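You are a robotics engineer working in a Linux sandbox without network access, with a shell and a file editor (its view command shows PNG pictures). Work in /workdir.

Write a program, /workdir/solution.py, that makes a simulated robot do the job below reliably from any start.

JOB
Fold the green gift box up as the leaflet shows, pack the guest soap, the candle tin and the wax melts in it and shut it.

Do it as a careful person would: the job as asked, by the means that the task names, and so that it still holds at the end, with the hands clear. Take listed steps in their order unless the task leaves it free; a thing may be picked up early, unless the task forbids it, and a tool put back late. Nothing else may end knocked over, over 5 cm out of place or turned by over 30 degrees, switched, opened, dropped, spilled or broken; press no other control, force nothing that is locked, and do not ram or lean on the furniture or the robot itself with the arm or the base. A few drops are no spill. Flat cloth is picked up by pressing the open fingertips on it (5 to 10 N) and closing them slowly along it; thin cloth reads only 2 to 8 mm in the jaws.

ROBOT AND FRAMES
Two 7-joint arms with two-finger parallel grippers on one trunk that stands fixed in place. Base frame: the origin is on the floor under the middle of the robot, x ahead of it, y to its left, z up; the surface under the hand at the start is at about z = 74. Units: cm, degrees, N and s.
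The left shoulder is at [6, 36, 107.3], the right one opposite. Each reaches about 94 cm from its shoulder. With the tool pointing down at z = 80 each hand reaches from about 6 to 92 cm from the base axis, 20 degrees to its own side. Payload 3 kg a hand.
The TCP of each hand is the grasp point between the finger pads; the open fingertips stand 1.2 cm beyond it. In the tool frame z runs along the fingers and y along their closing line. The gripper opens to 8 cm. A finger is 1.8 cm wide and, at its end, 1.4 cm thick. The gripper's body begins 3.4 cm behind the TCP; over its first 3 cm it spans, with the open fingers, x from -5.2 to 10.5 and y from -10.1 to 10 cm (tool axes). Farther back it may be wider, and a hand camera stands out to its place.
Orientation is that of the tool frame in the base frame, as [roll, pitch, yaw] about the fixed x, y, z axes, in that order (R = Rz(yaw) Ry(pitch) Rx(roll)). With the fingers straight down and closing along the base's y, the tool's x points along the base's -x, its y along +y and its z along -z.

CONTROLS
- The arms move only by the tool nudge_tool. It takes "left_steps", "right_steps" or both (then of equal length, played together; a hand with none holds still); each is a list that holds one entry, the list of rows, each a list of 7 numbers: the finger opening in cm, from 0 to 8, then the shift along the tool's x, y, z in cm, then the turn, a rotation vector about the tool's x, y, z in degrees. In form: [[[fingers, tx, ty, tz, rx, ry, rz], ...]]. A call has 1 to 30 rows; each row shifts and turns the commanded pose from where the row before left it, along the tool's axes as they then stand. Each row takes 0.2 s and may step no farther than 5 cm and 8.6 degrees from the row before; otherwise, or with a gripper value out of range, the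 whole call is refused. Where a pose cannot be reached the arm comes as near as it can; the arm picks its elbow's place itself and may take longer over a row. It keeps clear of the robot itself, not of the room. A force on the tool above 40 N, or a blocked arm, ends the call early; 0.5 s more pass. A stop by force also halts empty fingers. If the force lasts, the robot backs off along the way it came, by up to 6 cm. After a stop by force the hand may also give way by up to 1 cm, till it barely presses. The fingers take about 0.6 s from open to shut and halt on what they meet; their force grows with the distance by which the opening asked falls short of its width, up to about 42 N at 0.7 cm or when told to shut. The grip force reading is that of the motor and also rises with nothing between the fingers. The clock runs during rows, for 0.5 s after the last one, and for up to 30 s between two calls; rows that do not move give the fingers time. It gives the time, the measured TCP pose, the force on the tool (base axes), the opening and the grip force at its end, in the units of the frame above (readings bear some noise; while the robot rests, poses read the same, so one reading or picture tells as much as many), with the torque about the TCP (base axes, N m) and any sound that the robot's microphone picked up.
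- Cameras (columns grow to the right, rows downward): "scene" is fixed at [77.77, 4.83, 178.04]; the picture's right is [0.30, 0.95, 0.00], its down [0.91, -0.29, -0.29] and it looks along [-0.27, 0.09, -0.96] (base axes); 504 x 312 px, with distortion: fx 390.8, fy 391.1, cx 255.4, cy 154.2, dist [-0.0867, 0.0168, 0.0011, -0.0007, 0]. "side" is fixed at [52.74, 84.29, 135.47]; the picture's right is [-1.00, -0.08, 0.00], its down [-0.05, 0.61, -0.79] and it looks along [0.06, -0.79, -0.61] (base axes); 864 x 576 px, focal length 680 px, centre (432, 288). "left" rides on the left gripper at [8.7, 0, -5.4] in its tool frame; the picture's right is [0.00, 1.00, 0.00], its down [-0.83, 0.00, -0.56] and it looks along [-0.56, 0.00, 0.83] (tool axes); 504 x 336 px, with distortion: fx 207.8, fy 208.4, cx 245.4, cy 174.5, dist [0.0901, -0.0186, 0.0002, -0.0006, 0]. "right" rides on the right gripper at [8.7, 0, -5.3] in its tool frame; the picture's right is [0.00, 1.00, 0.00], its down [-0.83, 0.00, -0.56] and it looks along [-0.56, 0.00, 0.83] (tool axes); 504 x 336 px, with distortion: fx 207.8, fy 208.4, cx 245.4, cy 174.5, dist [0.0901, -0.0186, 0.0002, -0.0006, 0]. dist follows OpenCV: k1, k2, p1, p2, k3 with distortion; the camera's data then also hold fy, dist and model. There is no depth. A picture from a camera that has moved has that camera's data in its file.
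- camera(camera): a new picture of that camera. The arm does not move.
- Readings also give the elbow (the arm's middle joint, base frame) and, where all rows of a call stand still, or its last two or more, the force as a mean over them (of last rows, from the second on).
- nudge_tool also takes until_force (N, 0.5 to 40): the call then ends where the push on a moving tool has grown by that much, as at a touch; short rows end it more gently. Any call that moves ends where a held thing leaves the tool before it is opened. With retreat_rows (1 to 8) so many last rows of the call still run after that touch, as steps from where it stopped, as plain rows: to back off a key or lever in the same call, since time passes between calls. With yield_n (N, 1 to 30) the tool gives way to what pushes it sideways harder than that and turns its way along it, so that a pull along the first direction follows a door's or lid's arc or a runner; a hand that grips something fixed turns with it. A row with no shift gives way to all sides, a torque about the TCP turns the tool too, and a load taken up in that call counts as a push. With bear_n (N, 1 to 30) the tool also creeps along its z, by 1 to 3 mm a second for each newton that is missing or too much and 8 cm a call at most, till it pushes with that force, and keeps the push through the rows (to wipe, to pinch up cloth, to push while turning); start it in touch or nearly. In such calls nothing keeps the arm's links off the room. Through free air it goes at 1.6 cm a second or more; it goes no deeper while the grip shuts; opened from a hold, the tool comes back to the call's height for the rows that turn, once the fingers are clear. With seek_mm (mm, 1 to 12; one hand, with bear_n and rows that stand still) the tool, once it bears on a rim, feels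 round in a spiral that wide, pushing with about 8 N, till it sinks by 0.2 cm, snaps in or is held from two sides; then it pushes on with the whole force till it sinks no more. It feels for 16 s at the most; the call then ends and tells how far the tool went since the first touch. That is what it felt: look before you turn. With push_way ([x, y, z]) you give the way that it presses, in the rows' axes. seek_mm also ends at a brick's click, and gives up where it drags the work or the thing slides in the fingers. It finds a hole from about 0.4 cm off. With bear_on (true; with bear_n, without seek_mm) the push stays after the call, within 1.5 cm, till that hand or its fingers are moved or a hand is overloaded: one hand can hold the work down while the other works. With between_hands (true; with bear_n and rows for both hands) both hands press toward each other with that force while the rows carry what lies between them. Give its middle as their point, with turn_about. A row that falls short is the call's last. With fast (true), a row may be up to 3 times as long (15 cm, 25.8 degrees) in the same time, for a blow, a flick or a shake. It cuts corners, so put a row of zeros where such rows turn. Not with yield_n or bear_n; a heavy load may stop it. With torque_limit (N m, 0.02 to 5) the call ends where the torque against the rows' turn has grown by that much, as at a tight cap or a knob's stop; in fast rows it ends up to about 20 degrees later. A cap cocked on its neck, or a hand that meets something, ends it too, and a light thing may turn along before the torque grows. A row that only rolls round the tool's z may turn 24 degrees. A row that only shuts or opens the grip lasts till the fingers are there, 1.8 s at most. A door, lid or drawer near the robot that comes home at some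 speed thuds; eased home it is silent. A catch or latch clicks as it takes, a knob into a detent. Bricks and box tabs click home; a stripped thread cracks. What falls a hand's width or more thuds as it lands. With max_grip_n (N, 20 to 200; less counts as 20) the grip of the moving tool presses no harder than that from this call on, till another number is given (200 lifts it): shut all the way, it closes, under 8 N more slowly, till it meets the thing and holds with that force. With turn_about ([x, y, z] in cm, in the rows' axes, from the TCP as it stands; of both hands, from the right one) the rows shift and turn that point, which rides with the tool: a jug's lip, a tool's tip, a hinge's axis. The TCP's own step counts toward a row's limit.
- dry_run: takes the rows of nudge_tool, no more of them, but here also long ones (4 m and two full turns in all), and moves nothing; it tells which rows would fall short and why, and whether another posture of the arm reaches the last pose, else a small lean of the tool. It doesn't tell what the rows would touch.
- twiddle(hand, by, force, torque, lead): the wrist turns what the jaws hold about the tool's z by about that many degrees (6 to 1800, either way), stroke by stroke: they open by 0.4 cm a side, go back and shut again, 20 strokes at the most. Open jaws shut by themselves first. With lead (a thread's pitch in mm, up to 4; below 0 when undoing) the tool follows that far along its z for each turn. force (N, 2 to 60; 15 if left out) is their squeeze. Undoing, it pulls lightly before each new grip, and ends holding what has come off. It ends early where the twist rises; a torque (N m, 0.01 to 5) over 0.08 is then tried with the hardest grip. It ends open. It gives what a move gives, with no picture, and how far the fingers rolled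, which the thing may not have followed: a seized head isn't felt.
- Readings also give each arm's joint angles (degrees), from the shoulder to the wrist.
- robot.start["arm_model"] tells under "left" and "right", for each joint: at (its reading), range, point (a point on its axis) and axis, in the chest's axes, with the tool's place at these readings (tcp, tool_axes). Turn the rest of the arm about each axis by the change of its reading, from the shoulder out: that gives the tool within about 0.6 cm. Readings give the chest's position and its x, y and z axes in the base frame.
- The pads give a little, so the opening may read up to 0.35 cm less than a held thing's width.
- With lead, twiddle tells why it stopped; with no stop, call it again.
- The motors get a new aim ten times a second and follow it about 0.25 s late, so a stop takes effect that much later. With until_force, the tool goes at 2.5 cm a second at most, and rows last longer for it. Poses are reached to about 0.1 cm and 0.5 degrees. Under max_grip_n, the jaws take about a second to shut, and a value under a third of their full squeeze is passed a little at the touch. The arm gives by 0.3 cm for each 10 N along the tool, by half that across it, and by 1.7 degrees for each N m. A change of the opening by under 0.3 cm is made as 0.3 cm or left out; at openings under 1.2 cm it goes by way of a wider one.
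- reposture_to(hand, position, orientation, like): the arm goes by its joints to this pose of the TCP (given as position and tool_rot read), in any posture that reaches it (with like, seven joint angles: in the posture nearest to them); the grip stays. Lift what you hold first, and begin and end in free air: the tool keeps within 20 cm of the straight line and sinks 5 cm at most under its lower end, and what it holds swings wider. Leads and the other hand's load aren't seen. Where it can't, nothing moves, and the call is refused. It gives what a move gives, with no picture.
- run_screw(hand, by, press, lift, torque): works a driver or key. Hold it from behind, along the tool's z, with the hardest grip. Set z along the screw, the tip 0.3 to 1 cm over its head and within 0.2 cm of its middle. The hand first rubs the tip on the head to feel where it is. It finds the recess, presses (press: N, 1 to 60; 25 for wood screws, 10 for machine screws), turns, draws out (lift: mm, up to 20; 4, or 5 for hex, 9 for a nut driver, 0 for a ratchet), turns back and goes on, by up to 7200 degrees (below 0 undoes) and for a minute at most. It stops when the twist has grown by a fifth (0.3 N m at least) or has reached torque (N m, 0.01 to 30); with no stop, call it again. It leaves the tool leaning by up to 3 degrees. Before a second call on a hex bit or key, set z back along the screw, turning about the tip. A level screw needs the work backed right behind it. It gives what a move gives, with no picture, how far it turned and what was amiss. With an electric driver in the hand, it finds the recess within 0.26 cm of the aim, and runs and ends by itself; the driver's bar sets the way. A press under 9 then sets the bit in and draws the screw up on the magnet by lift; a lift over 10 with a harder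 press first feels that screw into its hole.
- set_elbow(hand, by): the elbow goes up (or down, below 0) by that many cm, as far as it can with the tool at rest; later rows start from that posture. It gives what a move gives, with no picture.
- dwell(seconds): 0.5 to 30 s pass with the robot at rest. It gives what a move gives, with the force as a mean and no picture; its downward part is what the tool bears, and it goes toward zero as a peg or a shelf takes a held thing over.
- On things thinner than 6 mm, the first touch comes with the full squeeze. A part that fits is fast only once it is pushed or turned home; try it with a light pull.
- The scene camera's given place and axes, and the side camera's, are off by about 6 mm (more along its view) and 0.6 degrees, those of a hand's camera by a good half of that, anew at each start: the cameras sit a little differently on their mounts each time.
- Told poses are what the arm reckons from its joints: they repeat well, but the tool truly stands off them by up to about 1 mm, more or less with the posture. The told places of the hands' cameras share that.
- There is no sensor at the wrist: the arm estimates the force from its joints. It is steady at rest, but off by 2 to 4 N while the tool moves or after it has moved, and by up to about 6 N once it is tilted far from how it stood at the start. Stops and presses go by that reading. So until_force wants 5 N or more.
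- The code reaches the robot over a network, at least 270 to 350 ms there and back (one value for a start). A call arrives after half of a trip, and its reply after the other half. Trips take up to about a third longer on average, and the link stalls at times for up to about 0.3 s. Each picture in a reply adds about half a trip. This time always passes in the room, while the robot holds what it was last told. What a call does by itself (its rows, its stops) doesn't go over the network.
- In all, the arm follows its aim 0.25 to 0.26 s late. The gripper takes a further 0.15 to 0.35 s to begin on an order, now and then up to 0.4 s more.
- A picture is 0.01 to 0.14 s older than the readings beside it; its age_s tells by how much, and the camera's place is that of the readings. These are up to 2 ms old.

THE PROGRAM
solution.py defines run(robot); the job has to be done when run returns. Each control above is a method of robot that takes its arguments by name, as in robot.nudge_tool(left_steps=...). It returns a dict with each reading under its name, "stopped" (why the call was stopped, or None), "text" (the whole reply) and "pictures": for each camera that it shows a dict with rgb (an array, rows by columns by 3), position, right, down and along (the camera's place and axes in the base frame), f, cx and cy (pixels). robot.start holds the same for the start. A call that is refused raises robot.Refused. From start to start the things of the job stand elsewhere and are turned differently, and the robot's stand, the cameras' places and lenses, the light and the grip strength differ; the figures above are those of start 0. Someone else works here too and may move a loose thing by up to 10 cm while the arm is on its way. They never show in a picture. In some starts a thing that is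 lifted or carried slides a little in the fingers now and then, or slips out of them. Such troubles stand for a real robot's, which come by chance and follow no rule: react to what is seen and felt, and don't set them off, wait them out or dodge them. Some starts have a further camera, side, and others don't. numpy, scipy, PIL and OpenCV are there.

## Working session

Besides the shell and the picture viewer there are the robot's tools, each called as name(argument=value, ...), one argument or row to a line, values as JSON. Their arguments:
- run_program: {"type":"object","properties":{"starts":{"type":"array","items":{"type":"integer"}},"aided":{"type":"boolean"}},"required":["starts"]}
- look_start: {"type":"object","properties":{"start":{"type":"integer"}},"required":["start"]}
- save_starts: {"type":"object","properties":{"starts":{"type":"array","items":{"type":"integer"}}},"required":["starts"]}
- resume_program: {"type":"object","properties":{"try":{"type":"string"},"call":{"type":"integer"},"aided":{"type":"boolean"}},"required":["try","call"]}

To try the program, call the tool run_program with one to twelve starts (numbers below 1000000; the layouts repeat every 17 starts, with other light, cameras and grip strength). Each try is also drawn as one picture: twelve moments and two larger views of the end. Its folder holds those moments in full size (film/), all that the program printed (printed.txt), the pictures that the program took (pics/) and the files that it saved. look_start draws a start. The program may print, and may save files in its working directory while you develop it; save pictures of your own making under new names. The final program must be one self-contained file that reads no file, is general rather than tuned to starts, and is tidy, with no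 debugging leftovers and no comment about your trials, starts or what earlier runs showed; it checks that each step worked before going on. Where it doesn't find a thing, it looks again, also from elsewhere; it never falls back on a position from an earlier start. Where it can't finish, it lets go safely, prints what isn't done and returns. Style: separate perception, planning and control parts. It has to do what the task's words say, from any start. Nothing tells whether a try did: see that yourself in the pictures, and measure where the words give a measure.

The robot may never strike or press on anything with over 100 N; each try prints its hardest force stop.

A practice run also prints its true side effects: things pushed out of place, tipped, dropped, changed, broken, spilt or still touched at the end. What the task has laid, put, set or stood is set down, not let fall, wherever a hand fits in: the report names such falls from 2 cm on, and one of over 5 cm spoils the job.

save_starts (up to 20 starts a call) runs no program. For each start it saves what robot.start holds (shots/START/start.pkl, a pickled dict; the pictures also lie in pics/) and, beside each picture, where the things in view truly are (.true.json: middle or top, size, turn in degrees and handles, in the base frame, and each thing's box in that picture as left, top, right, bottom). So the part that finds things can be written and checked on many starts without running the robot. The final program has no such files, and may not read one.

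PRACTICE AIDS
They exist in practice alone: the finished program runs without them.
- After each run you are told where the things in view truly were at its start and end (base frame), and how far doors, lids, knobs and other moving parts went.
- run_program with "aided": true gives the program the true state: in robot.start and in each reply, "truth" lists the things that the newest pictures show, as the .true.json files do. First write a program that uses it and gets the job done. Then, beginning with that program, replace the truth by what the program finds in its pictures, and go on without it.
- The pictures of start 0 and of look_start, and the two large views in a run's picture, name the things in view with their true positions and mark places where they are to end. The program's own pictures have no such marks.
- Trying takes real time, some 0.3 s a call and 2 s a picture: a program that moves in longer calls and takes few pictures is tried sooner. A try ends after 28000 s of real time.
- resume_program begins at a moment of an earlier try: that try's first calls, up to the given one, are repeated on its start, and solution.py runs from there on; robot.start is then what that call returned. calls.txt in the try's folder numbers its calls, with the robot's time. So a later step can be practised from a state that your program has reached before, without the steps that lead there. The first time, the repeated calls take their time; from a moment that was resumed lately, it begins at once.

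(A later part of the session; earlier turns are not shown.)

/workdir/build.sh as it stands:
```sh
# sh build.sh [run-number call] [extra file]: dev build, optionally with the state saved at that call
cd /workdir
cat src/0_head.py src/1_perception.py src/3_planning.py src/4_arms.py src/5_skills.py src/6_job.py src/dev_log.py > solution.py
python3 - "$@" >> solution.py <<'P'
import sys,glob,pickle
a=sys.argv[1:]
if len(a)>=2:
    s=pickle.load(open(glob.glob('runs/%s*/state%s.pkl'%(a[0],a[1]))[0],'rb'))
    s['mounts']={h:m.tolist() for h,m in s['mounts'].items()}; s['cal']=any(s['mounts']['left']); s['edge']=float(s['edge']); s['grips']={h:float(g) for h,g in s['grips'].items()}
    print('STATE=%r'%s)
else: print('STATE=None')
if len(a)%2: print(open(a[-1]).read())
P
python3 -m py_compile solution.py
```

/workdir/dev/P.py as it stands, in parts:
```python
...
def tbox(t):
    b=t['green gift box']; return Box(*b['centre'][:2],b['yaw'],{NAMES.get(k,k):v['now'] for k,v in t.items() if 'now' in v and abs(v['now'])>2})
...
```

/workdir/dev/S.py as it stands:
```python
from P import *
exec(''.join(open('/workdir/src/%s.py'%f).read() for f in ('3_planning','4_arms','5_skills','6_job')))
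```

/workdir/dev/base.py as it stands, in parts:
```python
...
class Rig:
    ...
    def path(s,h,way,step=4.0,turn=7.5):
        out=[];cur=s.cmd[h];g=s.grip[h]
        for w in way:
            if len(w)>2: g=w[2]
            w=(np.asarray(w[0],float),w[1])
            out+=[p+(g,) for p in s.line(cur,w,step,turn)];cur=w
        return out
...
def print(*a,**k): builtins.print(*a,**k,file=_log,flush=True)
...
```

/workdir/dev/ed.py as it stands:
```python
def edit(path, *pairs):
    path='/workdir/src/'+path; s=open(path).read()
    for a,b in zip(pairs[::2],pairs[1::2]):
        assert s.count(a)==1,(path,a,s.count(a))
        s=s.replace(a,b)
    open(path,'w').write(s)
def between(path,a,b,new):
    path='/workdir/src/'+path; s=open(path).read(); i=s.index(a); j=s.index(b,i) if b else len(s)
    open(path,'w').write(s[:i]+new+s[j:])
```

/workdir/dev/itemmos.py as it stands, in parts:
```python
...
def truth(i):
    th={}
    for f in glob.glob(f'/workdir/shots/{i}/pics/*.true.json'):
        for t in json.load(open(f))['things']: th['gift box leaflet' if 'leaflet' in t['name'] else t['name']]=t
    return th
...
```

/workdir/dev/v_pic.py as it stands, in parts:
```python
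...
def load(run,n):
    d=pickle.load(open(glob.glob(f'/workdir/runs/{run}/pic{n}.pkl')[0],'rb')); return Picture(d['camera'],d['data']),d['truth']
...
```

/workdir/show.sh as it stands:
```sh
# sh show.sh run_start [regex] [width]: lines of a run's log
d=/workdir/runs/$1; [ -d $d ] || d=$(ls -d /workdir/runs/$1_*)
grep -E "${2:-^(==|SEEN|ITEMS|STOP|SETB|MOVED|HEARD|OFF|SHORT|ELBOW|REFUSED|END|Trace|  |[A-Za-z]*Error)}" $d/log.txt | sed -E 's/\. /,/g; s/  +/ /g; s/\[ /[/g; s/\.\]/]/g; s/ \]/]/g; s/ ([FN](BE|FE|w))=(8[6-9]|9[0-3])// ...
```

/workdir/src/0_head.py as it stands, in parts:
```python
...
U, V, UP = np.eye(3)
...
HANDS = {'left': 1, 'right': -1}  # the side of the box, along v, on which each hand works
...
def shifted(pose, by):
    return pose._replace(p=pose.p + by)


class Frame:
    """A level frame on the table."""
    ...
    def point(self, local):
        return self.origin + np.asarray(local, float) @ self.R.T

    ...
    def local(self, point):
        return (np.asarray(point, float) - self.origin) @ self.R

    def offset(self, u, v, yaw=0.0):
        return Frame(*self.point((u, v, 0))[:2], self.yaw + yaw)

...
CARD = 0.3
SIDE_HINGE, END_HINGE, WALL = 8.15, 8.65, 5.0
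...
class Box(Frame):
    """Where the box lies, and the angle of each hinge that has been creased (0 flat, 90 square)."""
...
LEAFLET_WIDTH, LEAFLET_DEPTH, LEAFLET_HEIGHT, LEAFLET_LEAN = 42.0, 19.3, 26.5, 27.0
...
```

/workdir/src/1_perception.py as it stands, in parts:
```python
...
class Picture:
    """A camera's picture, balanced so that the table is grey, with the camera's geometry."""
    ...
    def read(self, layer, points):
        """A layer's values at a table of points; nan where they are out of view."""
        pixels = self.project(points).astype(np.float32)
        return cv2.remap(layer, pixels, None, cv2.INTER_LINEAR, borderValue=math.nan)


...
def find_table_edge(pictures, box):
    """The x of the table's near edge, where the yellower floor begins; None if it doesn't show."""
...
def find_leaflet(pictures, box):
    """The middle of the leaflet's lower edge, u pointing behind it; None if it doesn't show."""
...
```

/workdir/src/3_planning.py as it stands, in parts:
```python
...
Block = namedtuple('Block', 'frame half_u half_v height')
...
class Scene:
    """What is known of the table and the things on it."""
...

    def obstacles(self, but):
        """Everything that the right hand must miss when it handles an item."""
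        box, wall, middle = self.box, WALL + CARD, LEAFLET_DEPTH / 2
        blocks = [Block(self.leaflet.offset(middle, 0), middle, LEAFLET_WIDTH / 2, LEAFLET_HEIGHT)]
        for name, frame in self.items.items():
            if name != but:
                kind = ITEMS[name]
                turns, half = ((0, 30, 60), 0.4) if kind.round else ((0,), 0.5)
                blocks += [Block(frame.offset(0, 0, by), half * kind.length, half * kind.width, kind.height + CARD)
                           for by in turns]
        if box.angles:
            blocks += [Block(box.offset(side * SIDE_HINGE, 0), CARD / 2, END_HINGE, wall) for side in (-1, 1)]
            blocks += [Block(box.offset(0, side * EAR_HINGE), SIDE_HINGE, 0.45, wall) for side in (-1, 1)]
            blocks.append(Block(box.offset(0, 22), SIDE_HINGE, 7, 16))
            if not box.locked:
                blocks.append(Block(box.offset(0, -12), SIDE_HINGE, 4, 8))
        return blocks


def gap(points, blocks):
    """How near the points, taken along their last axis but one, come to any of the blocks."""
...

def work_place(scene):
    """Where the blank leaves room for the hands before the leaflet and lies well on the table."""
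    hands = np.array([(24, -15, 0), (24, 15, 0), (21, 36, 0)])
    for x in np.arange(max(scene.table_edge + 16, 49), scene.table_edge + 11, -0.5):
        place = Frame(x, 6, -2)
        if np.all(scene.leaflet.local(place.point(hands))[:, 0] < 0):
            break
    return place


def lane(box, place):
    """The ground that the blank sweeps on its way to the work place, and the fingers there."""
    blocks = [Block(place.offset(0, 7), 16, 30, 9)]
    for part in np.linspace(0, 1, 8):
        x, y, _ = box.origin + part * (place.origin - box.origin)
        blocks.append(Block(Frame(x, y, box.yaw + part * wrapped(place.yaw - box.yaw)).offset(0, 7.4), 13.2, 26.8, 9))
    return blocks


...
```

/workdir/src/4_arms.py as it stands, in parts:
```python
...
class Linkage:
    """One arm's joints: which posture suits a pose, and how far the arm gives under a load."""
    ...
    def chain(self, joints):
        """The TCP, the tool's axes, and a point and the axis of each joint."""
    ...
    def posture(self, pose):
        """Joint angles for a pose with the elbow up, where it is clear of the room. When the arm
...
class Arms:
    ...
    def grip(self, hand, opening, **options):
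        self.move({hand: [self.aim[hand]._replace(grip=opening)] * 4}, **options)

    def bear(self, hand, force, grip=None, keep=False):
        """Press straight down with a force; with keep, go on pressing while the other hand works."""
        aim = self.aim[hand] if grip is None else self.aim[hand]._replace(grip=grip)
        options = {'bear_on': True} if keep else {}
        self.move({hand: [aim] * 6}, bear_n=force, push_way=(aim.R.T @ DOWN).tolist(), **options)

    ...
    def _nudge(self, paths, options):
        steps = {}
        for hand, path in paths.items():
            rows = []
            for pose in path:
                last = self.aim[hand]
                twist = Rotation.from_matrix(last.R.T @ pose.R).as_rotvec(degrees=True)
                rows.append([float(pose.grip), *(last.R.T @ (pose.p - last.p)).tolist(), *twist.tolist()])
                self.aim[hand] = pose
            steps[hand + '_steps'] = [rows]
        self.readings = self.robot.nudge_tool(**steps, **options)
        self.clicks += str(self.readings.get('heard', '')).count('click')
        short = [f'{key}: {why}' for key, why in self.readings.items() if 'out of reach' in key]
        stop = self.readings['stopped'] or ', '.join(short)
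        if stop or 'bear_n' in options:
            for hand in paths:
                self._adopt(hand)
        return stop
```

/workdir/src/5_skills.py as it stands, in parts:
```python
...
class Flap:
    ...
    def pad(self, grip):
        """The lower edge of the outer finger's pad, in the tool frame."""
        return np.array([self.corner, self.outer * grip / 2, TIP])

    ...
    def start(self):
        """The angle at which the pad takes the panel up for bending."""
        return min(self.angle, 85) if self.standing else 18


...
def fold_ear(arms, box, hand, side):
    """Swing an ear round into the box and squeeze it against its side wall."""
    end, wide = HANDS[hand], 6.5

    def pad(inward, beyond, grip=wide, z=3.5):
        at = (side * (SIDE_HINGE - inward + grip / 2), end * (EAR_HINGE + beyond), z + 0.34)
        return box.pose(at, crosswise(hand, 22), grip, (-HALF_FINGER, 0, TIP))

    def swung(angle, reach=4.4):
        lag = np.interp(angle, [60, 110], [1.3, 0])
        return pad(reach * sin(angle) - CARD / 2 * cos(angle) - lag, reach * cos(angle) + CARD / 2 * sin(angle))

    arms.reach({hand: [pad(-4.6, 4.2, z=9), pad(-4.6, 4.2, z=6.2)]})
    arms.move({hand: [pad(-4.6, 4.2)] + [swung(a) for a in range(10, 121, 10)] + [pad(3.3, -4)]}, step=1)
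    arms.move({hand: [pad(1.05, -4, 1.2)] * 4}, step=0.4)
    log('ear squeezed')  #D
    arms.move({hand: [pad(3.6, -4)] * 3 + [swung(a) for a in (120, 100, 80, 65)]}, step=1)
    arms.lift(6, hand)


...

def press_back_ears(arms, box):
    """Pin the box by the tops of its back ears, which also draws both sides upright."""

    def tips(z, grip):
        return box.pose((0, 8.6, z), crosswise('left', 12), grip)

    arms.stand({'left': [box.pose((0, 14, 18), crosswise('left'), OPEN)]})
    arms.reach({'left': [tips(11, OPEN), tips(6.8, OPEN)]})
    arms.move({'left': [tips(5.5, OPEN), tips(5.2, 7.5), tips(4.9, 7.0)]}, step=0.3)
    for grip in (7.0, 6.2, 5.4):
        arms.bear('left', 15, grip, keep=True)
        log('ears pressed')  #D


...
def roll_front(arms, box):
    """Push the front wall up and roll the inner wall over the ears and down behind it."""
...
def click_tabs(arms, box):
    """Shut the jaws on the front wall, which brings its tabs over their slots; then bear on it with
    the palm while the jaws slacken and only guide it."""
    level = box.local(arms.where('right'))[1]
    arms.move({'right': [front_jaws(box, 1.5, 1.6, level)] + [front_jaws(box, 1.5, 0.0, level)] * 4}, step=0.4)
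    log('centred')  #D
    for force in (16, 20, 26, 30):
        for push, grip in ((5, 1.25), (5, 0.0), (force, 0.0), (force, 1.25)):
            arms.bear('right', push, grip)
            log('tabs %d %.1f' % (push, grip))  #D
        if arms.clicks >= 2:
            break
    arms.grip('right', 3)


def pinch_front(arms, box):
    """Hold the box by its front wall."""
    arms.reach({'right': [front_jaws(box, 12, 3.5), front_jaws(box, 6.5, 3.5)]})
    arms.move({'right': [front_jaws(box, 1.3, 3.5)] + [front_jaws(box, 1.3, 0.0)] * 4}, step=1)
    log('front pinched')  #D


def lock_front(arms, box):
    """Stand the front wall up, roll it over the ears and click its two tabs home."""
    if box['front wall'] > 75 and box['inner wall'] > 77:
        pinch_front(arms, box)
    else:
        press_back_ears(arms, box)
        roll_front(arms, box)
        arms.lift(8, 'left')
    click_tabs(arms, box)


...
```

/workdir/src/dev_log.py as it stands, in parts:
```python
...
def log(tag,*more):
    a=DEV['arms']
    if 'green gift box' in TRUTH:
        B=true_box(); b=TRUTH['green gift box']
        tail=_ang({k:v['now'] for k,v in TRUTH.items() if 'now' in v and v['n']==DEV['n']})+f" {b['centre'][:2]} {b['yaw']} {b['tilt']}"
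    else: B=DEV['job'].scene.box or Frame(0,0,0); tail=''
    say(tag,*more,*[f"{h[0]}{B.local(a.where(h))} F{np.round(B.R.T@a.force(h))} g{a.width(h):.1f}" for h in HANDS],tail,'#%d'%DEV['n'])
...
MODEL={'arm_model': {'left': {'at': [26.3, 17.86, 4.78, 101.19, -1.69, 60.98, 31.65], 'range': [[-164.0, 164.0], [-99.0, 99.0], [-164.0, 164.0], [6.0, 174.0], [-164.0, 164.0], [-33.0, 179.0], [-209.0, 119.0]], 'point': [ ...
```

```bash
cd /workdir/dev; cat > e12.py <<'E'
from ed import *
edit('5_skills.py',"""        if arms.clicks >= 2:
            break
    arms.grip('right', 3)
""","""        if arms.clicks >= 2:
            arms.bear('right', 22, 1.6)
            log('seated')  #D
            break
    arms.grip('right', 3)
""",
"""    if box['front wall'] > 75 and box['inner wall'] > 77:
        pinch_front(arms, box)
    else:
        press_back_ears(arms, box)
        roll_front(arms, box)
        arms.lift(8, 'left')
""","""    press_back_ears(arms, box)
    roll_front(arms, box)
    arms.lift(8, 'left')
""")
E
python3 e12.py; cat t_plan.py | head -40; cat > t_near.py <<'E'
from S import *
exec(open('/workdir/src/dev_log.py').read().split('\nMODEL=')[-1].join(['MODEL=','']))
class Fake:
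    def __init__(s): s.rec=[]; s.aim={}
    def move(s,ways,**k):
        for h,w in ways.items(): s.rec+=[(h,p) for p in w]; s.aim[h]=w[-1]
    reach=stand=move
    def lift(s,by,h): s.move({h:[shifted(s.aim[h],by*UP)]})
L={h:Linkage(MODEL,h) for h in HANDS}
for y in (6,2,-2):
  for x in (42,44,46,48):
    o=''
    for h in HANDS:
        a=Fake(); fold_ear(a,Box(x,y,2),h,-1); ps=[a.rec[i][1] for i in (0,2,-1)]
        qs=[L[h].posture(p) for p in ps]; o+=' '+h[0]+str([(int(q[3]),round(float(np.linalg.norm(L[h].chain(q)[0]-p.p)),1)) for q,p in zip(qs,ps)])
    print(x,y,o)
E
python3 t_near.py
```

```text
from S import *
sh=np.array([6,-36,107.3])
for i in map(int,sys.argv[1:]) if sys.argv[1:] else range(17):
    s=pickle.load(open(f'/workdir/shots/{i}/start.pkl','rb')); th={**truth((i+17)%34),**truth(i)}
    pics=[Picture(c,s['pictures'][c]) for c in ('scene','left','right')]
    c=Scene(); c.box=tbox(th); c.table_edge=find_table_edge(pics,c.box); c.leaflet=find_leaflet(pics,c.box)
    c.items={n:Frame(*th[n]['centre'][:2],th[n]['yaw']) for n in ITEMS}
    place=work_place(c); o=[i,c.table_edge,place.origin[0]]; t0=time.time()
    def mv(n,f):
        g,room=plan_grasp(c,n,sh); t=f(g); r=plan_route(c,g,t); L=sum(np.linalg.norm(a.p-b.p) for a,b in zip(r,r[1:]))
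        o.append('%s r%.1f y%.0f->%s y%.0f L%.0f|'%(n[0],room,g.spot.yaw,(c.box.local(t.spot.origin) if within_walls(c.box,t.spot) else t.spot.origin)[:2].round(1),t.spot.yaw,L)); c.items[n]=t.spot
    bl=lane(c.box,place)
    for n in sorted(in_the_way(c,bl),key=lambda n:plan_grasp(c,n,sh)[1],reverse=True): mv(n,lambda g:plan_parking(c,g,bl))
    o.append('LEFT %s'%in_the_way(c,bl) if in_the_way(c,bl) else '#')
    c.box=Box(place.origin[0]+1,place.origin[1],6,{'back wall':33},True)
    for n in ITEMS:
        if lean_to_reach(c.items[n],sh): mv(n,lambda g:plan_parking(c,g,[Block(c.box,12,16,9)]))
        mv(n,lambda g:plan_packing(c,g))
    print(*o,all(map(c.packed,ITEMS)),'%.1fs'%(time.time()-t0))Traceback (most recent call last):
  File "/workdir/dev/t_near.py", line 14, in <module>
    a=Fake(); fold_ear(a,Box(x,y,2),h,-1); ps=[a.rec[i][1] for i in (0,2,-1)]
              ~~~~~~~~^^^^^^^^^^^^^^^^^^^
  File "<string>", line 576, in fold_ear
NameError: name 'log' is not defined
```

```bash
cd /workdir/dev; echo "def log(*a): pass" >> S.py; python3 t_near.py; cat > t_place.py <<'E'
from S import *
import os
if not os.path.exists('lay.pkl'):
    R=[]
    for i in range(17):
        s=pickle.load(open(f'/workdir/shots/{i}/start.pkl','rb')); th={**truth((i+17)%34),**truth(i)}
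        pics=[Picture(c,s['pictures'][c]) for c in ('scene','left','right')]; b=tbox(th); l=find_leaflet(pics,b)
        R.append((find_table_edge(pics,b),(*l.origin[:2],l.yaw),(*b.origin[:2],b.yaw)))
    pickle.dump(R,open('lay.pkl','wb'))
for i,(e,l,b) in enumerate(pickle.load(open('lay.pkl','rb'))):
    c=Scene(); c.table_edge=e; c.leaflet=Frame(*l); p=work_place(c)
    print(i,e,np.round(l,1),np.round(b,1),p.origin[:2],'leaflet ends',[p.local(c.leaflet.point((0,s*21,0)))[:2].round().tolist() for s in (-1,1)])
E
python3 t_place.py
```

```text
42 6  l[(173, 1.1), (167, 0.0), (166, 0.0)] r[(162, 0.0), (155, 0.0), (154, 0.0)]
44 6  l[(173, 0.3), (165, 0.0), (164, 0.0)] r[(161, 0.0), (154, 0.0), (152, 0.0)]
46 6  l[(172, 0.0), (164, 0.0), (161, 0.0)] r[(159, 0.0), (153, 0.0), (150, 0.0)]
48 6  l[(169, 0.0), (162, 0.0), (158, 0.0)] r[(157, 0.0), (151, 0.0), (147, 0.0)]
42 2  l[(171, 0.0), (163, 0.0), (163, 0.0)] r[(167, 0.0), (160, 0.0), (158, 0.0)]
44 2  l[(169, 0.0), (162, 0.0), (160, 0.0)] r[(166, 0.0), (158, 0.0), (156, 0.0)]
46 2  l[(168, 0.0), (160, 0.0), (158, 0.0)] r[(164, 0.0), (157, 0.0), (154, 0.0)]
48 2  l[(165, 0.0), (158, 0.0), (155, 0.0)] r[(162, 0.0), (155, 0.0), (151, 0.0)]
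42 -2  l[(166, 0.0), (159, 0.0), (158, 0.0)] r[(172, 0.0), (164, 0.0), (162, 0.0)]
44 -2  l[(165, 0.0), (157, 0.0), (156, 0.0)] r[(170, 0.0), (162, 0.0), (160, 0.0)]
46 -2  l[(163, 0.0), (156, 0.0), (154, 0.0)] r[(168, 0.0), (160, 0.0), (157, 0.0)]
48 -2  l[(161, 0.0), (154, 0.0), (152, 0.0)] r[(166, 0.0), (158, 0.0), (155, 0.0)]
0 36.15 [ 75.4  27.6 -18. ] [54.9  8.1  4. ] [47.65  6.  ] leaflet ends [[21.0, 2.0], [33.0, 43.0]]
1 35.05 [79.8 10.7  6. ] [ 57.3   4.2 -13. ] [51.05  6.  ] leaflet ends [[31.0, -15.0], [26.0, 26.0]]
2 29.75 [74.5 21.1 13. ] [59.5 12.6  3. ] [47.5  6. ] leaflet ends [[32.0, -4.0], [21.0, 36.0]]
3 40.349999999999994 [88.6 18.2  6. ] [ 65.1   7.7 -12. ] [56.35  6.  ] leaflet ends [[35.0, -7.0], [29.0, 34.0]]
4 31.25 [ 78.   10.3 -13. ] [54.5  0.8 12. ] [49.  6.] leaflet ends [[25.0, -15.0], [33.0, 26.0]]
5 35.15 [82.9  9.8  8. ] [51.4  7.3 -8. ] [51.15  6.  ] leaflet ends [[35.0, -16.0], [28.0, 26.0]]
6 34.75 [ 80.  14. -14.] [58. -5. -2.] [50.25  6.  ] leaflet ends [[25.0, -12.0], [34.0, 30.0]]
7 41.55 [79.3 28.6 -7. ] [60.3 12.1  7. ] [53.05  6.  ] leaflet ends [[24.0, 3.0], [27.0, 44.0]]
8 44.65 [89.4 16.4  5. ] [61.9 11.9 -6. ] [60.65  6.  ] leaflet ends [[31.0, -9.0], [26.0, 32.0]]
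9 45.05 [86.8 24.2 13. ] [66.3 14.7  2. ] [60.55  6.  ] leaflet ends [[31.0, -1.0], [20.0, 39.0]]
10 40.150000000000006 [83.9 18.2  4. ] [68.9  3.2 11. ] [56.15  6.  ] leaflet ends [[30.0, -8.0], [25.0, 34.0]]
11 39.05 [86.3 19.3 -5. ] [ 58.8  12.3 -12. ] [55.05  6.  ] leaflet ends [[30.0, -7.0], [32.0, 35.0]]
12 31.15 [76.4  5.4 12. ] [58.4 11.4  7. ] [46.5  6. ] leaflet ends [[35.0, -20.0], [25.0, 21.0]]
13 30.15 [ 73.4  26.5 -17. ] [46.4 10.  -7. ] [41.5  6. ] leaflet ends [[26.0, 1.0], [37.0, 42.0]]
14 35.15 [73.9 11.2  1. ] [57.9 -1.8  8. ] [49.15  6.  ] leaflet ends [[26.0, -15.0], [23.0, 27.0]]
15 44.650000000000006 [90.9 10.4 12. ] [72.4 14.4 -7. ] [60.65  6.  ] leaflet ends [[35.0, -15.0], [25.0, 26.0]]
16 44.650000000000006 [87.9 19.8  0. ] [ 64.9   9.3 -25. ] [60.65  6.  ] leaflet ends [[27.0, -6.0], [26.0, 36.0]]
```

```bash
cd /workdir/dev; cat > e13.py <<'E'
from ed import *
between('3_planning.py','def work_place(','def lane(','''def work_place(scene):
    """Where the blank leaves room for the hands before the leaflet and lies well on the table."""
    hands = np.array([(np.interp(v, [-7, -3, 3, 7, 18, 24], [24, 22, 22, 24, 24, 21]), v, 0) for v in range(-20, 37, 2)])
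    for x in np.arange(max(scene.table_edge + 16, 49), scene.table_edge + 11, -0.5):
        place = Frame(x, np.interp(x, [44, 51], [2.5, 6]), -2)
        if gap(place.point(hands), [scene.leaflet_stand()]) > 0:
            break
    return place


''')
edit('3_planning.py','''    def obstacles(self, but):
        """Everything that the right hand must miss when it handles an item."""
        box, wall, middle = self.box, WALL + CARD, LEAFLET_DEPTH / 2
        blocks = [Block(self.leaflet.offset(middle, 0), middle, LEAFLET_WIDTH / 2, LEAFLET_HEIGHT)]
''','''    def leaflet_stand(self):
        return Block(self.leaflet.offset(LEAFLET_DEPTH / 2, 0), LEAFLET_DEPTH / 2, LEAFLET_WIDTH / 2, LEAFLET_HEIGHT)

    def obstacles(self, but):
        """Everything that the right hand must miss when it handles an item."""
        box, wall, blocks = self.box, WALL + CARD, [self.leaflet_stand()]
''')
edit('5_skills.py',"[pad(-4.6, 4.2, z=9), pad(-4.6, 4.2, z=6.2)]","[pad(-4.6, 4.2, z=7.3), pad(-4.6, 4.2, z=6.2)]")
E
python3 e13.py; python3 t_place.py | awk '{print $1,$2,$(NF-8),$(NF-7),$(NF-6)}' | tr '\n' ';'; sed -i 's/within_walls(c.box,t.spot)/c.box.surrounds(t.spot)/' t_plan.py; python3 t_plan.py 0 2 4 12 13 14 | cut -c1-260; cd ..; sh build.sh
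```

```text
0 36.15 ] [47.65 4.32];1 35.05 [51.05 6. ];2 29.75 ] [47.5 4.25];3 40.349999999999994 [56.35 6. ];4 31.25 ] [49. 5.];5 35.15 [51.15 6. ];6 34.75 -2.] [50.75 5.88];7 41.55 [53.05 6. ];8 44.65 [60.65 6. ];9 45.05 [60.55 6. ];10 40.150000000000006 [56.15 6. ];11 39.05 [55.05 6. ];12 31.15 ] [48. 4.5];13 30.15 ] [43.5 2.5];14 35.15 ] [48.65 4.82];15 44.650000000000006 [60.65 6. ];16 44.650000000000006 [60.65 6. ];0 36.15 47.65 g r1.4 y162->[ 70.2 -20. ] y162 L11| c r1.4 y90->[ 50.2 -25. ] y90 L5| # g r1.4 y162->[2.1 3. ] y96 L41| c r1.4 y90->[ 0.  -3.8] y96 L29| w r1.4 y178->[-3.7  2.3] y186 L43| True 1.2s
2 29.75 47.5 c r1.4 y90->[ 68.8 -20. ] y90 L8| w r1.4 y150->[ 51.8 -26. ] y150 L10| g r1.4 y120->[ 39.8 -26. ] y120 L8| # g r1.4 y120->[2.1 3. ] y96 L41| c r1.4 y90->[ 0.  -3.8] y96 L35| w r1.4 y150->[-3.7  2.3] y186 L36| True 1.3s
4 31.25 49.0 g r1.4 y70->[ 67.2 -25. ] y70 L3| # g r1.4 y70->[2.1 3. ] y96 L42| c r1.4 y90->[ 0.  -3.8] y96 L41| w r1.4 y177->[-3.7  2.3] y186 L36| True 1.0s
12 31.15 48.0 g r1.4 y165->[ 60.2 -26. ] y165 L10| c r1.4 y120->[ 43.2 -25. ] y120 L14| w r1.4 y106->[ 38.2 -34. ] y106 L25| # g r1.4 y165->[2.1 3. ] y96 L39| c r1.4 y90->[ 0.  -3.8] y96 L31| w r1.4 y106->[-3.7  2.3] y186 L45| True 1.3s
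13 30.15 43.5 g r1.4 y124->[ 44.2 -28. ] y124 L5| c r1.4 y90->[ 64.2 -24. ] y90 L12| # g r1.4 y124->[2.1 3. ] y96 L38| c r1.4 y90->[ 0.  -3.8] y96 L36| w r1.4 y172->[-3.7  2.3] y186 L49| True 1.1s
14 35.15 48.65 c r1.4 y90->[ 44.2 -28. ] y90 L5| # g r1.4 y10->[2.1 3. ] y96 L46| c r1.4 y90->[ 0.  -3.8] y96 L34| w r1.4 y76->[-3.7  2.3] y6 L44| True 1.1s
```

run_program(
  starts=[13,9],
  aided=true,
)

```text
start 13: the program ran to its end; ended at 282 s after 147 calls; force stops 0; side effects: none; picture: runs/086_start13/film.png
truly, at the start (base frame, cm): green gift box middle [46.4, 10.0, 74.1], turned -7.0 degrees; guest soap middle [43.7, -23.3, 75.1], turned 124.0 degrees; green gift box inside top [46.5, 10.1, 74.3], turned -7.0 degrees; candle tin middle [57.9, -13.5, 75.1], turned 131.0 degrees; wax melts middle [70.6, -15.6, 75.0], turned 172.0 degrees; green gift box back wall middle [47.8, 21.1, 74.1], turned to -0.0 degrees (shut 90.0, open 0.0); green gift box right back ear middle [58.4, 19.7, 74.1], turned to 0.0 degrees (shut 90.0, open 0.0); green gift box right side middle [57.0, 8.7, 74.1], turned to -0.0 degrees (shut 90.0, open 0.0); green gift box left back ear middle [37.3, 22.3, 74.1], turned to 0.0 degrees (shut 90.0, open 0.0); green gift box left side middle [35.9, 11.3, 74.1], turned to -0.0 degrees (shut 90.0, open 0.0); green gift box lid middle [49.1, 31.6, 74.1], turned to 0.0 degrees (shut 90.0, open 0.0); green gift box right lid wing middle [58.7, 30.8, 74.1], turned to 0.0 degrees (shut 90.0, open 0.0); green gift box front wall middle [45.1, -1.1, 74.1], turned to -0.0 degrees (shut 90.0, open 0.0); green gift box right front ear middle [55.6, -2.5, 74.1], turned to -0.0 degrees (shut 90.0, open 0.0); green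 gift box inner wall middle [44.4, -6.7, 74.1], turned to 0.0 degrees (shut 90.0, open 0.0); green gift box wall top middle [44.7, -3.9, 74.1], turned to -0.0 degrees (shut 90.0, open 0.0)
truly, at the end (base frame, cm): green gift box middle [44.9, 3.0, 74.2], turned -1.0 degrees; guest soap middle [43.5, -28.1, 75.1], turned 124.0 degrees; green gift box inside top [44.9, 3.2, 74.3], turned -1.0 degrees; candle tin middle [55.4, -27.2, 75.1], turned 132.0 degrees; wax melts middle [70.6, -15.6, 75.0], turned 172.0 degrees; green gift box right side middle [55.5, 2.9, 74.8], turned to 15.4 degrees (shut 90.0, open 0.0); green gift box right back ear middle [55.6, 14.0, 74.8], turned to 0.0 degrees (shut 90.0, open 0.0); green gift box left side middle [34.4, 3.1, 75.0], turned to 20.6 degrees (shut 90.0, open 0.0); green gift box left front ear middle [34.3, -8.1, 75.0], turned to 0.0 degrees (shut 90.0, open 0.0); green gift box back wall middle [45.1, 14.2, 74.1], turned to -0.0 degrees (shut 90.0, open 0.0); green gift box right front ear middle [55.4, -8.4, 74.8], turned to 0.1 degrees (shut 90.0, open 0.0); green gift box front wall middle [44.8, -8.2, 74.2], turned to 0.0 degrees (shut 90.0, open 0.0); green gift box wall top middle [44.8, -11.0, 74.2], turned to 0.0 degrees (shut 90.0, open 0.0); green gift box inner wall middle [44.7, -13.8, 74.2], turned to 0.0 degrees (shut 90.0, open 0.0); green gift box right lid wing middle [52.9, 25.1, 76.1], turned to 90.9 degrees (shut 90.0, open 0.0); green gift box left back ear middle [34.6, 14.2, 75.0], turned to 0.0 degrees (shut 90.0, open 0.0)
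truly, parts that move: green gift box back wall turns from 90 (shut) to 0 (open) degrees: -0 at the start, -0 to -0 on the way, -0 at the end; green gift box right back ear turns from 90 (shut) to 0 (open) degrees: 0 at the start, 0 to 0 on the way, 0 at the end; green gift box right side turns from 90 (shut) to 0 (open) degrees: -0 at the start, -0 to 39 on the way, 15.4 at the end; green gift box left back ear turns from 90 (shut) to 0 (open) degrees: 0 at the start, 0 to 0 on the way, 0 at the end; green gift box left side turns from 90 (shut) to 0 (open) degrees: -0 at the start, -0 to 47.9 on the way, 20.6 at the end; green gift box lid turns from 90 (shut) to 0 (open) degrees: 0 at the start, 0 to 0 on the way, -0 at the end; green gift box right lid wing turns from 90 (shut) to 0 (open) degrees: 0 at the start, 0 to 163.9 on the way, 90.9 at the end; green gift box front wall turns from 90 (shut) to 0 (open) degrees: -0 at the start, -0 to 0.1 on the way, 0 at the end
Setback: the candle tin is not squarely in the jaws
Setback: left hand out of reach, approached as far as the arm can: row 8 (row 8: joint 6, 7 at its end (1 is at the shoulder); short by 0.9 cm and 2.0 degrees)
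Setback: left hand out of reach, approached as far as the arm can: row 1 (row 1: joint 6, 7 at its end (1 is at the shoulder); short by 1.2 cm and 1.0 degrees)
Stopped: left hand out of reach, approached as far as the arm can: row 1 (row 1: joint 6, 7 at its end (1 is at the shoulder); short by 1.1 cm and 1.0 degrees). Not done: fold the box, pack the guest soap, pack the candle tin, pack the wax melts, shut the box.

start 9: the program ran to its end; ended at 320 s after 141 calls; force stops 1, the hardest at 40 N; side effects: none; picture: runs/086_start9/film.png
truly, at the start (base frame, cm): green gift box middle [66.3, 14.7, 74.1], turned 2.0 degrees; guest soap middle [59.3, -25.4, 75.1], turned 88.0 degrees; green gift box inside top [66.3, 14.9, 74.3], turned 2.0 degrees; candle tin middle [70.5, -18.2, 75.1], turned -165.0 degrees; wax melts middle [66.9, -28.1, 75.0], turned -27.0 degrees; green gift box left side middle [55.6, 14.4, 74.1], turned to 0.0 degrees (shut 90.0, open 0.0); green gift box left back ear middle [55.3, 25.5, 74.1], turned to 0.0 degrees (shut 90.0, open 0.0); green gift box left front ear middle [56.0, 3.1, 74.1], turned to -0.0 degrees (shut 90.0, open 0.0); green gift box back wall middle [66.0, 25.9, 74.1], turned to -0.0 degrees (shut 90.0, open 0.0); green gift box front wall middle [66.6, 3.5, 74.1], turned to -0.0 degrees (shut 90.0, open 0.0); green gift box wall top middle [66.7, 0.7, 74.1], turned to -0.0 degrees (shut 90.0, open 0.0); green gift box left lid wing middle [56.0, 36.6, 74.1], turned to 0.0 degrees (shut 90.0, open 0.0); green gift box inner wall middle [66.8, -2.1, 74.1], turned to 0.0 degrees (shut 90.0, open 0.0); green gift box right side middle [77.0, 15.0, 74.1], turned to 0.0 degrees (shut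 90.0, open 0.0); green gift box lid middle [65.7, 36.5, 74.1], turned to 0.0 degrees (shut 90.0, open 0.0); green gift box right back ear middle [76.6, 26.1, 74.1], turned to 0.0 degrees (shut 90.0, open 0.0)
truly, at the end (base frame, cm): green gift box middle [61.1, 6.9, 74.2], turned 5.0 degrees; guest soap middle [59.3, -25.4, 75.1], turned 88.0 degrees; green gift box inside top [61.1, 7.0, 74.3], turned 5.0 degrees; candle tin middle [71.5, -38.0, 75.1], turned -168.0 degrees; wax melts middle [66.9, -28.1, 75.0], turned -27.0 degrees; green gift box right lid wing middle [68.9, 29.7, 74.6], turned to 12.8 degrees (shut 90.0, open 0.0); green gift box right front ear middle [72.6, -3.5, 74.2], turned to 0.0 degrees (shut 90.0, open 0.0); green gift box front wall middle [62.0, -4.3, 74.2], turned to 0.0 degrees (shut 90.0, open 0.0); green gift box wall top middle [62.2, -7.1, 74.2], turned to -0.0 degrees (shut 90.0, open 0.0); green gift box lid middle [59.4, 28.6, 74.1], turned to 0.0 degrees (shut 90.0, open 0.0); green gift box inner wall middle [62.4, -9.9, 74.2], turned to -0.0 degrees (shut 90.0, open 0.0); green gift box right back ear middle [70.8, 18.8, 74.2], turned to 0.1 degrees (shut 90.0, open 0.0); green gift box lid flap middle [58.6, 38.8, 74.2], turned to 0.0 degrees (shut 90.0, open 0.0); green gift box right side middle [71.7, 7.7, 74.2], turned to 0.1 degrees (shut 90.0, open 0.0); green gift box back wall middle [60.2, 18.0, 74.2], turned to -0.0 degrees (shut 90.0, open 0.0); green gift box left lid wing middle [49.8, 28.2, 74.6], turned to 12.3 degrees (shut 90.0, open 0.0)
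truly, parts that move: green gift box left side turns from 90 (shut) to 0 (open) degrees: 0 at the start, 0 to 0 on the way, 0 at the end; green gift box left back ear turns from 90 (shut) to 0 (open) degrees: 0 at the start, 0 to 0.1 on the way, 0.1 at the end; green gift box left front ear turns from 90 (shut) to 0 (open) degrees: -0 at the start, -0 to -0 on the way, 0 at the end; green gift box back wall turns from 90 (shut) to 0 (open) degrees: -0 at the start, -0 to -0 on the way, -0 at the end; green gift box front wall turns from 90 (shut) to 0 (open) degrees: -0 at the start, -0 to -0 on the way, 0 at the end; green gift box wall top turns from 90 (shut) to 0 (open) degrees: -0 at the start, -0 to -0 on the way, -0 at the end; green gift box left lid wing turns from 90 (shut) to 0 (open) degrees: 0 at the start, 0 to 40.2 on the way, 12.3 at the end; green gift box inner wall turns from 90 (shut) to 0 (open) degrees: 0 at the start, 0 to 0 on the way, -0 at the end
Setback: stopped in row 3 (left hand): the force on the tool passed its limit at 40 N (the readings are from after the stop); the commanded pose is now the measured one
Stopped: could not stand the wings up. Not done: fold the box, pack the guest soap, pack the candle tin, pack the wax melts, shut the box.
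```

```bash
cd /workdir; sh show.sh 086_start13 | head -32; awk '$1>=118 && $1<=141' runs/086_start13/q.txt | sed 's/, /,/g; s/nudge_tool//'| cut -c1-130
```

```text
== measure how the cameras sit 0 #0 t=0
SEEN 0.92 [46.23 9.94] -6.8 err [-0.17 -0.06] 0.2 #5
ITEMS g*[43.66 -23.06] 122 e0.2/-2 #5
SEEN 0.97 [46.42 10.04] -7.0 err [0.02 0.04] -0.0 #12
ITEMS g*[43.86 -23.26] 124 e0.2/0 #12
== bring the blank within reach 0 #12 t=21
== find the items and clear them out of the way 0 #12 t=21
ITEMS g*[43.86 -23.36] 124 e0.2/0 c*[58.04 -13.22] 0 e0.3/0 #15
ITEMS g[43.86 -23.36] 124 e0.2/0 c*[57.82 -13.26] 0 e0.2/0 w*[70.72 -15.46] 172 e0.2/0 #17
ITEMS g*[43.66 -23.16] 124 e0.1/0 c*[57.92 -13.16] 0 e0.3/0 w[70.72 -15.46] 172 e0.2/0 #20
ITEMS g*[43.66 -23.16] 124 e0.1/0 c*[57.92 -13.16] 0 e0.3/0 w[70.72 -15.46] 172 e0.2/0 #22
ITEMS g*[43.66 -23.16] 124 e0.1/0 c*[57.92 -13.16] 0 e0.3/0 w[70.72 -15.46] 172 e0.2/0 #24
ITEMS c*[57.72 -13.16] 0 e0.4/0 w*[70.69 -15.38] 172 e0.2/0 g[43.38 -28,] 124 e0.2/0 #37
ITEMS c*[57.82 -13.16] 0 e0.3/0 w*[70.68 -15.41] -4 e0.2/4 g[43.38 -28,] 124 e0.2/0 #39
ITEMS c*[57.86 -13.19] 0 e0.3/0 w*[70.66 -15.39] 174 e0.2/2 g[43.38 -28,] 124 e0.2/0 #41
SETBACK the candle tin is not squarely in the jaws l[-2.02 22.07 20.07] F[-1,-2, 2] g8.0 r[14.16 -21.67 0.99] F[0,0, 1] g0.0 [46.4, 10.0] -7.0 0 #44
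SEEN 0.97 [46.42 10.04] -7.0 err [0.02 0.04] -0.0 #50
ITEMS c*[53.54 -17.68] 0 e0.0/0 w[70.66 -15.39] 174 e0.2/2 g*[43.54 -27.98] 124 e0.1/0 #50
== find the items and clear them out of the way 1 #50 t=90
ITEMS c*[53.35 -17.46] 0 e0.3/0 w*[70.75 -15.36] 172 e0.3/0 g*[43.54 -27.98] 124 e0.1/0 #54
ITEMS c*[53.43 -17.53] 0 e0.2/0 w*[70.75 -15.36] 172 e0.3/0 g[43.54 -27.98] 124 e0.1/0 #56
ITEMS c*[53.43 -17.53] 0 e0.2/0 w*[70.58 -15.33] -6 e0.3/2 g[43.54 -27.98] 124 e0.1/0 #58
SEEN 0.97 [46.42 10.04] -7.0 err [0.02 0.04] -0.0 #73
ITEMS w[70.58 -15.33] -6 e0.3/2 g*[43.51 -28.02] 124 e0.1/0 c*[55.38 -27,] 90 e0.2/0 #73
SEEN 0.98 [44.22 3.48] -3.9 err [0.02 0.08] 0.1 #84
ITEMS w[70.58 -15.33] -6 e0.3/2 g*[43.48 -28.1] 122 e0.0/-2 c*[55.38 -27,] 90 e0.2/0 #84
== break the creases of the wings 0 #84 t=153
ELBOW [8.59, -42.21, 139.29] #103
SEEN 0.99 [44.9 3.33] -2.7 Fw=16 Nw=13 err [0, 0.03] 0.3 Nw=-4 #106
ITEMS w[70.58 -15.33] -6 e0.3/2 g*[43.58 -28,] 124 e0.1/0 c*[55.41 -27.06] 0 e0.1/0 #106
== stand the wings up 0 #106 t=194
ELBOW [9.3, -41.59, 139.31] #122
118  [4,26,4,137,58,26,-141] e[27,34,132] p[51,28,76] [73,51,-15,95,61,24,-77] e[17,-8,121] p[44,25,77]
119  [4,26,4,137,58,26,-141] e[27,34,132] p[51,28,76] [72,51,-15,94,61,24,-77] e[17,-8,121] p[44,25,77]
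120  [4,26,4,137,58,26,-141] e[27,34,132] p[51,28,76] [77,47,-16,100,61,22,-75] e[15,-9,123] p[41,25,79]
121  [8,14,-3,137,44,36,-126] e[21,34,136] p[54,28,85] [83,37,-21,107,56,24,-68] e[12,-11,128] p[38,25,85]
122  [8,1,-5,138,34,47,-114] e[15,36,139] p[54,28,95] [74,-20,-35,162,20,19,-67] e[9,-42,139] p[36,-8,95]
123  [10,8,2,125,3,67,8] e[18,33,138] p[52,25,95] [44,14,-17,116,15,68,22] e[19,-27,136] p[51,-9,95]
126  [12,-2,-4,141,36,43,-111] e[13,35,139] p[52,25,95] [39,3,-10,138,40,34,-93] e[14,-31,138] p[51,-9,95]
127  [22,13,6,132,42,31,-100] e[20,30,136] p[53,9,90] [47,-3,-1,155,58,19,-97] e[10,-32,139] p[37,-6,90]
128 reposture_to [40,13,-13,132,48,34,-104] e[19,28,136] p[53,9,90] [47,-3,-1,155,58,19,-97] e[10,-32,139] p[37,-6,90]
129  [37,34,-6,117,55,32,-106] e[26,22,129] p[55,3,79] [57,22,0,138,108,10,-140] e[17,-20,133] p[35,0,79]
130  [37,37,-6,116,58,31,-109] e[27,21,128] p[56,3,77] [58,26,-2,136,114,11,-146] e[18,-18,132] p[35,0,77]
131  [37,38,-5,115,59,30,-110] e[27,21,127] p[55,3,76] [58,27,-2,135,115,12,-147] e[18,-18,132] p[35,0,76]
132  [37,37,-4,117,60,29,-110] e[27,21,127] p[55,3,76] [57,28,-2,135,113,12,-146] e[18,-18,132] p[36,-1,76]
133  [36,37,-3,118,62,26,-114] e[27,21,127] p[55,3,76] [55,28,-1,136,106,12,-139] e[19,-18,132] p[36,-1,76]
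134  [36,37,-3,118,62,26,-113] e[27,21,127] p[55,3,76] [55,28,-1,136,107,13,-140] e[19,-18,132] p[36,-1,76]
135  [36,37,-2,119,64,23,-116] e[27,21,128] p[54,3,76] [54,27,0,137,97,14,-130] e[19,-19,132] p[36,-1,76]
136  [35,36,0,120,68,19,-121] e[27,21,128] p[54,3,76] [53,26,0,138,90,17,-124] e[19,-19,132] p[36,-1,76]
137  [34,36,3,120,72,15,-126] e[27,22,128] p[54,3,76] [52,25,-2,138,84,21,-117] e[19,-20,132] p[37,-1,77]
138  [33,36,5,121,78,11,-132] e[27,22,128] p[54,3,77] [28,26,20,139,68,16,-107] e[23,-24,132] p[37,-1,77]
139  [31,36,8,120,87,7,-142] e[27,22,128] p[54,3,77] [15,28,30,140,55,15,-97] e[25,-26,132] p[37,-1,77]
140  [32,36,9,119,98,6,-153] e[27,22,128] p[53,3,77] [5,30,38,140,43,16,-88] e[27,-29,131] p[37,-1,77]
141  [17,39,24,114,120,-4,-184] e[30,25,127] p[53,3,77] [6,30,36,138,41,21,-86] e[27,-29,131] p[38,-1,78]
```

```bash
cd /workdir; sh show.sh 086_start9 '.' 200 | grep -v -E "^(OFF|table)" | head -60
```

```text
== measure how the cameras sit 0 #0 t=0
SEEN 0.93 [66.17 14.55] 1.9 err [-0.13 -0.15] -0.1 #5
ITEMS c*[70.54 -18.19] 0 e0.0/0 #5
calibrated 0.98 {'left': array([-0.1 , 0.26, 0.16, -0.1 , -0.51, 0.22]), 'right': array([-0.3 , 0.29, 0.07, -0.24, -0.03, 0.03])} l[1.91 29.83 20.02] F[2, 1,-0] g8.0 r[-2.14 -8.12 20.01] F[-1,-1, 1] g
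SEEN 0.98 [66.37 14.58] 1.8 err [0.07 -0.12] -0.2 #13
ITEMS c*[70.74 -18.53] 0 e0.4/0 #13
== bring the blank within reach 0 #13 t=26
== find the items and clear them out of the way 0 #13 t=26
ITEMS c*[70.74 -18.33] 0 e0.3/0 g*[59.59 -25.7] 88 e0.4/0 w*[67.09 -28.3] 154 e0.3/1 #16
ITEMS c*[70.34 -18.33] 0 e0.2/0 g*[59.29 -25.6] 90 e0.2/2 w*[67.09 -28.3] 154 e0.3/1 #19
MOVED candle tin [0.5 2.6 0,] #20
ITEMS c*[71.57 -13.23] 0 e0.1/0 g*[59.29 -25.6] 90 e0.2/2 w[67.09 -28.3] 154 e0.3/1 #21
ITEMS c*[71.57 -13.13] 0 e0.0/0 g[59.29 -25.6] 90 e0.2/2 w[67.09 -28.3] 154 e0.3/1 #25
gripped l[-1.93 21.87 19.97] F[4, 1,-0] g8.0 r[4.26 -28.06 1.01] F[1,-1, 2] g5.1 [66.3, 14.7] 2.0 0 #28
carried l[-1.93 21.88 19.97] F[1, 0,-1] g8.0 r[3.27 -52.89 4.16] F[0,0, 0] g5.1 [66.3, 14.7] 2.0 0 #31
down l[-1.93 21.89 19.97] F[1, 0,-1] g8.0 r[3.37 -52.94 1.1] F[1,-2, 1] g5.1 [66.3, 14.7] 2.0 0 #32
SEEN 0.97 [66.37 14.57] 1.7 err [0.07 -0.13] -0.3 #40
ITEMS g[59.29 -25.6] 90 e0.2/2 w[67.09 -28.3] 154 e0.3/1 c[71.36 -38,] 90 e0.1/0 #40
STOP stopped in row 3 (left hand): the force on the tool passed its limit at 40 N (the readings are from after the stop); #46
SETBACK stopped in row 3 (left hand): the force on the tool passed its limit at 40 N (the readings are from l[0.19 5.8 0.35] F[2,2,0] g8.0 r[-6.07 -35.81 28.96] F[0,-1,-0] g8.0 [65.8, 13.9] 1.0 0 #46
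SEEN 0.96 [65.84 13.76] 1.4 err [0.04 -0.14] 0.4 #52
ITEMS g*[59.46 -25.7] 88 e0.3/0 w*[67.16 -28.5] 154 e0.5/1 c*[71.36 -38,] 90 e0.1/0 #52
== bring the blank within reach 1 #52 t=98
SEEN 0.97 [61.31 7.49] -0.8 err [0.01 -0.11] 0.2 #63
ITEMS g*[59.46 -25.7] 88 e0.3/0 w*[67.16 -28.5] 154 e0.5/1 c*[71.77 -38.51] 0 e0.6/0 #63
== break the creases of the wings 0 #63 t=120
squeezed 23.7 l[7.81 24.79 0.58] F[24, 4, 8] g8.0 r[-7.84 21.53 0.44] F[-25, -1, 7] g8.0 [61.6, 7.5] 0.0 0 #73
scoop 6 23.7 24.3 l[7.58 24.93 0.7] F[25, 6, 2] g8.0 r[-7.97 21.44 0.65] F[-23, -3, 2] g8.0 Fw=3 Nw=5 [61.9, 7.5] 0.0 0 #74
scoop 12 23.5 25.3 l[7.94 24.81 0.93] F[27, 7, 2] g8.0 r[-7.54 21.56 0.91] F[-24, -3, 2] g8.0 Fw=9 Nw=11 [61.9, 7.5] 1.0 0 #75
scoop 18 22.6 23.9 l[7.89 24.72 1.19] F[24, 7, 4] g8.0 r[-7.45 21.5 1.1] F[-25, -3, 2] g8.0 Fw=15 Nw=16 [61.9, 7.6] 1.0 0 #76
scoop 24 22.4 24.9 l[7.73 24.71 1.42] F[29, 7, 4] g8.0 r[-7.27 21.48 1.32] F[-22, -5, 5] g8.0 Fw=22 Nw=23 [61.9, 7.6] 1.0 0 #77
scoop 30 21.6 23.3 l[7.53 24.73 1.7] F[24, 6, 8] g8.0 r[-7.13 21.47 1.59] F[-21, -1, 7] g8.0 Fw=29 Nw=29 [61.9, 7.6] 1.0 0 #78
scoop 36 21.4 23.0 l[7.34 24.82 1.88] F[23, 6, 9] g8.0 r[-6.91 21.57 1.8] F[-21, -2, 8] g8.0 Fw=34 Nw=35 [61.9, 7.5] 1.0 0 #79
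scoop 42 21.3 22.6 l[7.06 24.81 2.12] F[22, 7,12] g8.0 r[-6.72 21.57 1.93] F[-20, -3, 10] g8.0 Fw=41 Nw=40 [61.9, 7.5] 1.0 0 #80
scooped l[8.48 24.8 8.55] F[2, 2,-0] g8.0 r[-9.04 22.01 8.28] F[0,0,-0] g8.0 Fw=17 Nw=16 [61.9, 7.4] 0.0 0 #81
SEEN 0.92 [62.04 7.27] 0.4 Fw=16 Nw=49 err [0.14 -0.13] 0.4 Nw=32 #85
ITEMS g*[59.54 -25.71] 88 e0.4/0 w*[67.14 -28.41] 154 e0.4/1 c[71.77 -38.51] 0 e0.6/0 #85
== stand the wings up 0 #85 t=162
bent l[2.74 24.86 1.44] F[2,2,1] g5.4 r[-4.12 21.91 0.99] F[-1,0, 1] g5.4 Fw=16 Nw=14 [61.6, 7.2] 2.0 0 #92
short 0.00 l[2.74 24.83 1.47] F[3,3,1] g5.4 r[-4.12 21.91 0.99] F[-1,0, 1] g5.4 Fw=16 Nw=14 [61.6, 7.2] 2.0 0 #93
bent l[6.32 24.75 1.15] F[3,4,2] g5.4 r[-0.79 21.73 1.33] F[-1,-1, 1] g5.4 Fw=10 Nw=14 [61.6, 7.2] 2.0 0 #96
short 0.00 l[6.32 24.75 1.15] F[3,3,2] g5.4 r[-0.83 21.7 1.27] F[-1,-1, 0] g5.4 Fw=10 Nw=14 [61.6, 7.2] 2.0 0 #97
released l[9.03 24.61 10.46] F[3, 0,-2] g5.4 r[-7.06 21.93 10.34] F[-1, 0,-1] g5.4 Fw=13 Nw=14 [61.7, 7.3] 2.0 0 #99
SEEN 0.96 [61.77 7.12] 1.8 Fw=13 Nw=52 err [0.07 -0.18] -0.2 Nw=38 #103
ITEMS g*[59.54 -25.71] 86 e0.4/-2 w*[67.14 -28.41] 154 e0.4/1 c[71.77 -38.51] 0 e0.6/0 #103
== stand the wings up 1 #103 t=213
bent l[2.5 24.77 1.39] F[4, 3,-0] g5.4 r[-4.35 21.93 1.07] F[0,-1, 1] g5.4 Fw=13 Nw=14 [61.4, 7.1] 3.0 0 #110
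short 0.00 l[2.51 24.76 1.41] F[3, 3,-1] g5.4 r[-4.35 21.93 1.07] F[0,-1, 1] g5.4 Fw=13 Nw=14 [61.4, 7.1] 3.0 0 #111
bent l[6.19 24.83 1.17] F[2,1,2] g5.4 r[-0.91 21.72 1.18] F[0, 0,-0] g5.4 Fw=10 Nw=14 [61.3, 7.0] 3.0 0 #114
short 0.00 l[6.19 24.82 1.17] F[2,1,2] g5.4 r[-0.93 21.76 1.21] F[0,0,-1] g5.4 Fw=10 Nw=14 [61.3, 7.0] 3.0 0 #115
released l[8.89 24.82 10.46] F[1, 2,-2] g5.4 r[-7.27 22.15 10.36] F[0,-1,-1] g5.4 Fw=13 Nw=14 [61.4, 7.0] 3.0 0 #117
SEEN 0.89 [61.49 6.9] 3.5 Fw=20 Nw=68 err [0.09 -0.1] 0.5 Fw=7 Nw=54 #121
ITEMS g*[59.54 -25.71] 86 e0.4/-2 w*[67.12 -28.45] 154 e0.4/1 c[71.77 -38.51] 0 e0.6/0 #121
== stand the wings up 2 #121 t=264
bent l[2.7 24.84 1.08] F[3, 1,-0] g5.4 r[-4.12 22.03 0.95] F[-1,-1, 1] g5.4 Fw=14 Nw=12 [61.0, 6.8] 5.0 0 #130
short 0.00 l[2.7 24.83 1.09] F[3, 1,-0] g5.4 r[-4.12 22.03 0.95] F[-1,-1, 0] g5.4 Fw=14 Nw=12 [61.0, 6.8] 5.0 0 #131
bent l[6.3 24.74 1,] F[3,1,3] g5.4 r[-0.8 21.75 0.96] F[-2, 0, 1] g5.4 Fw=8 Nw=12 [61.0, 6.8] 5.0 0 #134
short 0.00 l[6.3 24.74 1,] F[2,1,3] g5.4 r[-0.79 21.74 1,] F[-2, 1, 1] g5.4 Fw=8 Nw=12 [61.0, 6.8] 5.0 0 #135
released l[9.03 24.54 10.34] F[2, 2,-1] g5.4 r[-7.08 21.97 10.28] F[0,-2,-2] g5.4 Fw=13 Nw=12 [61.1, 6.9] 5.0 0 #137
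SEEN 0.96 [61.19 6.71] 4.6 Fw=13 Nw=51 err [0.09 -0.19] -0.4 Nw=39 #141
```

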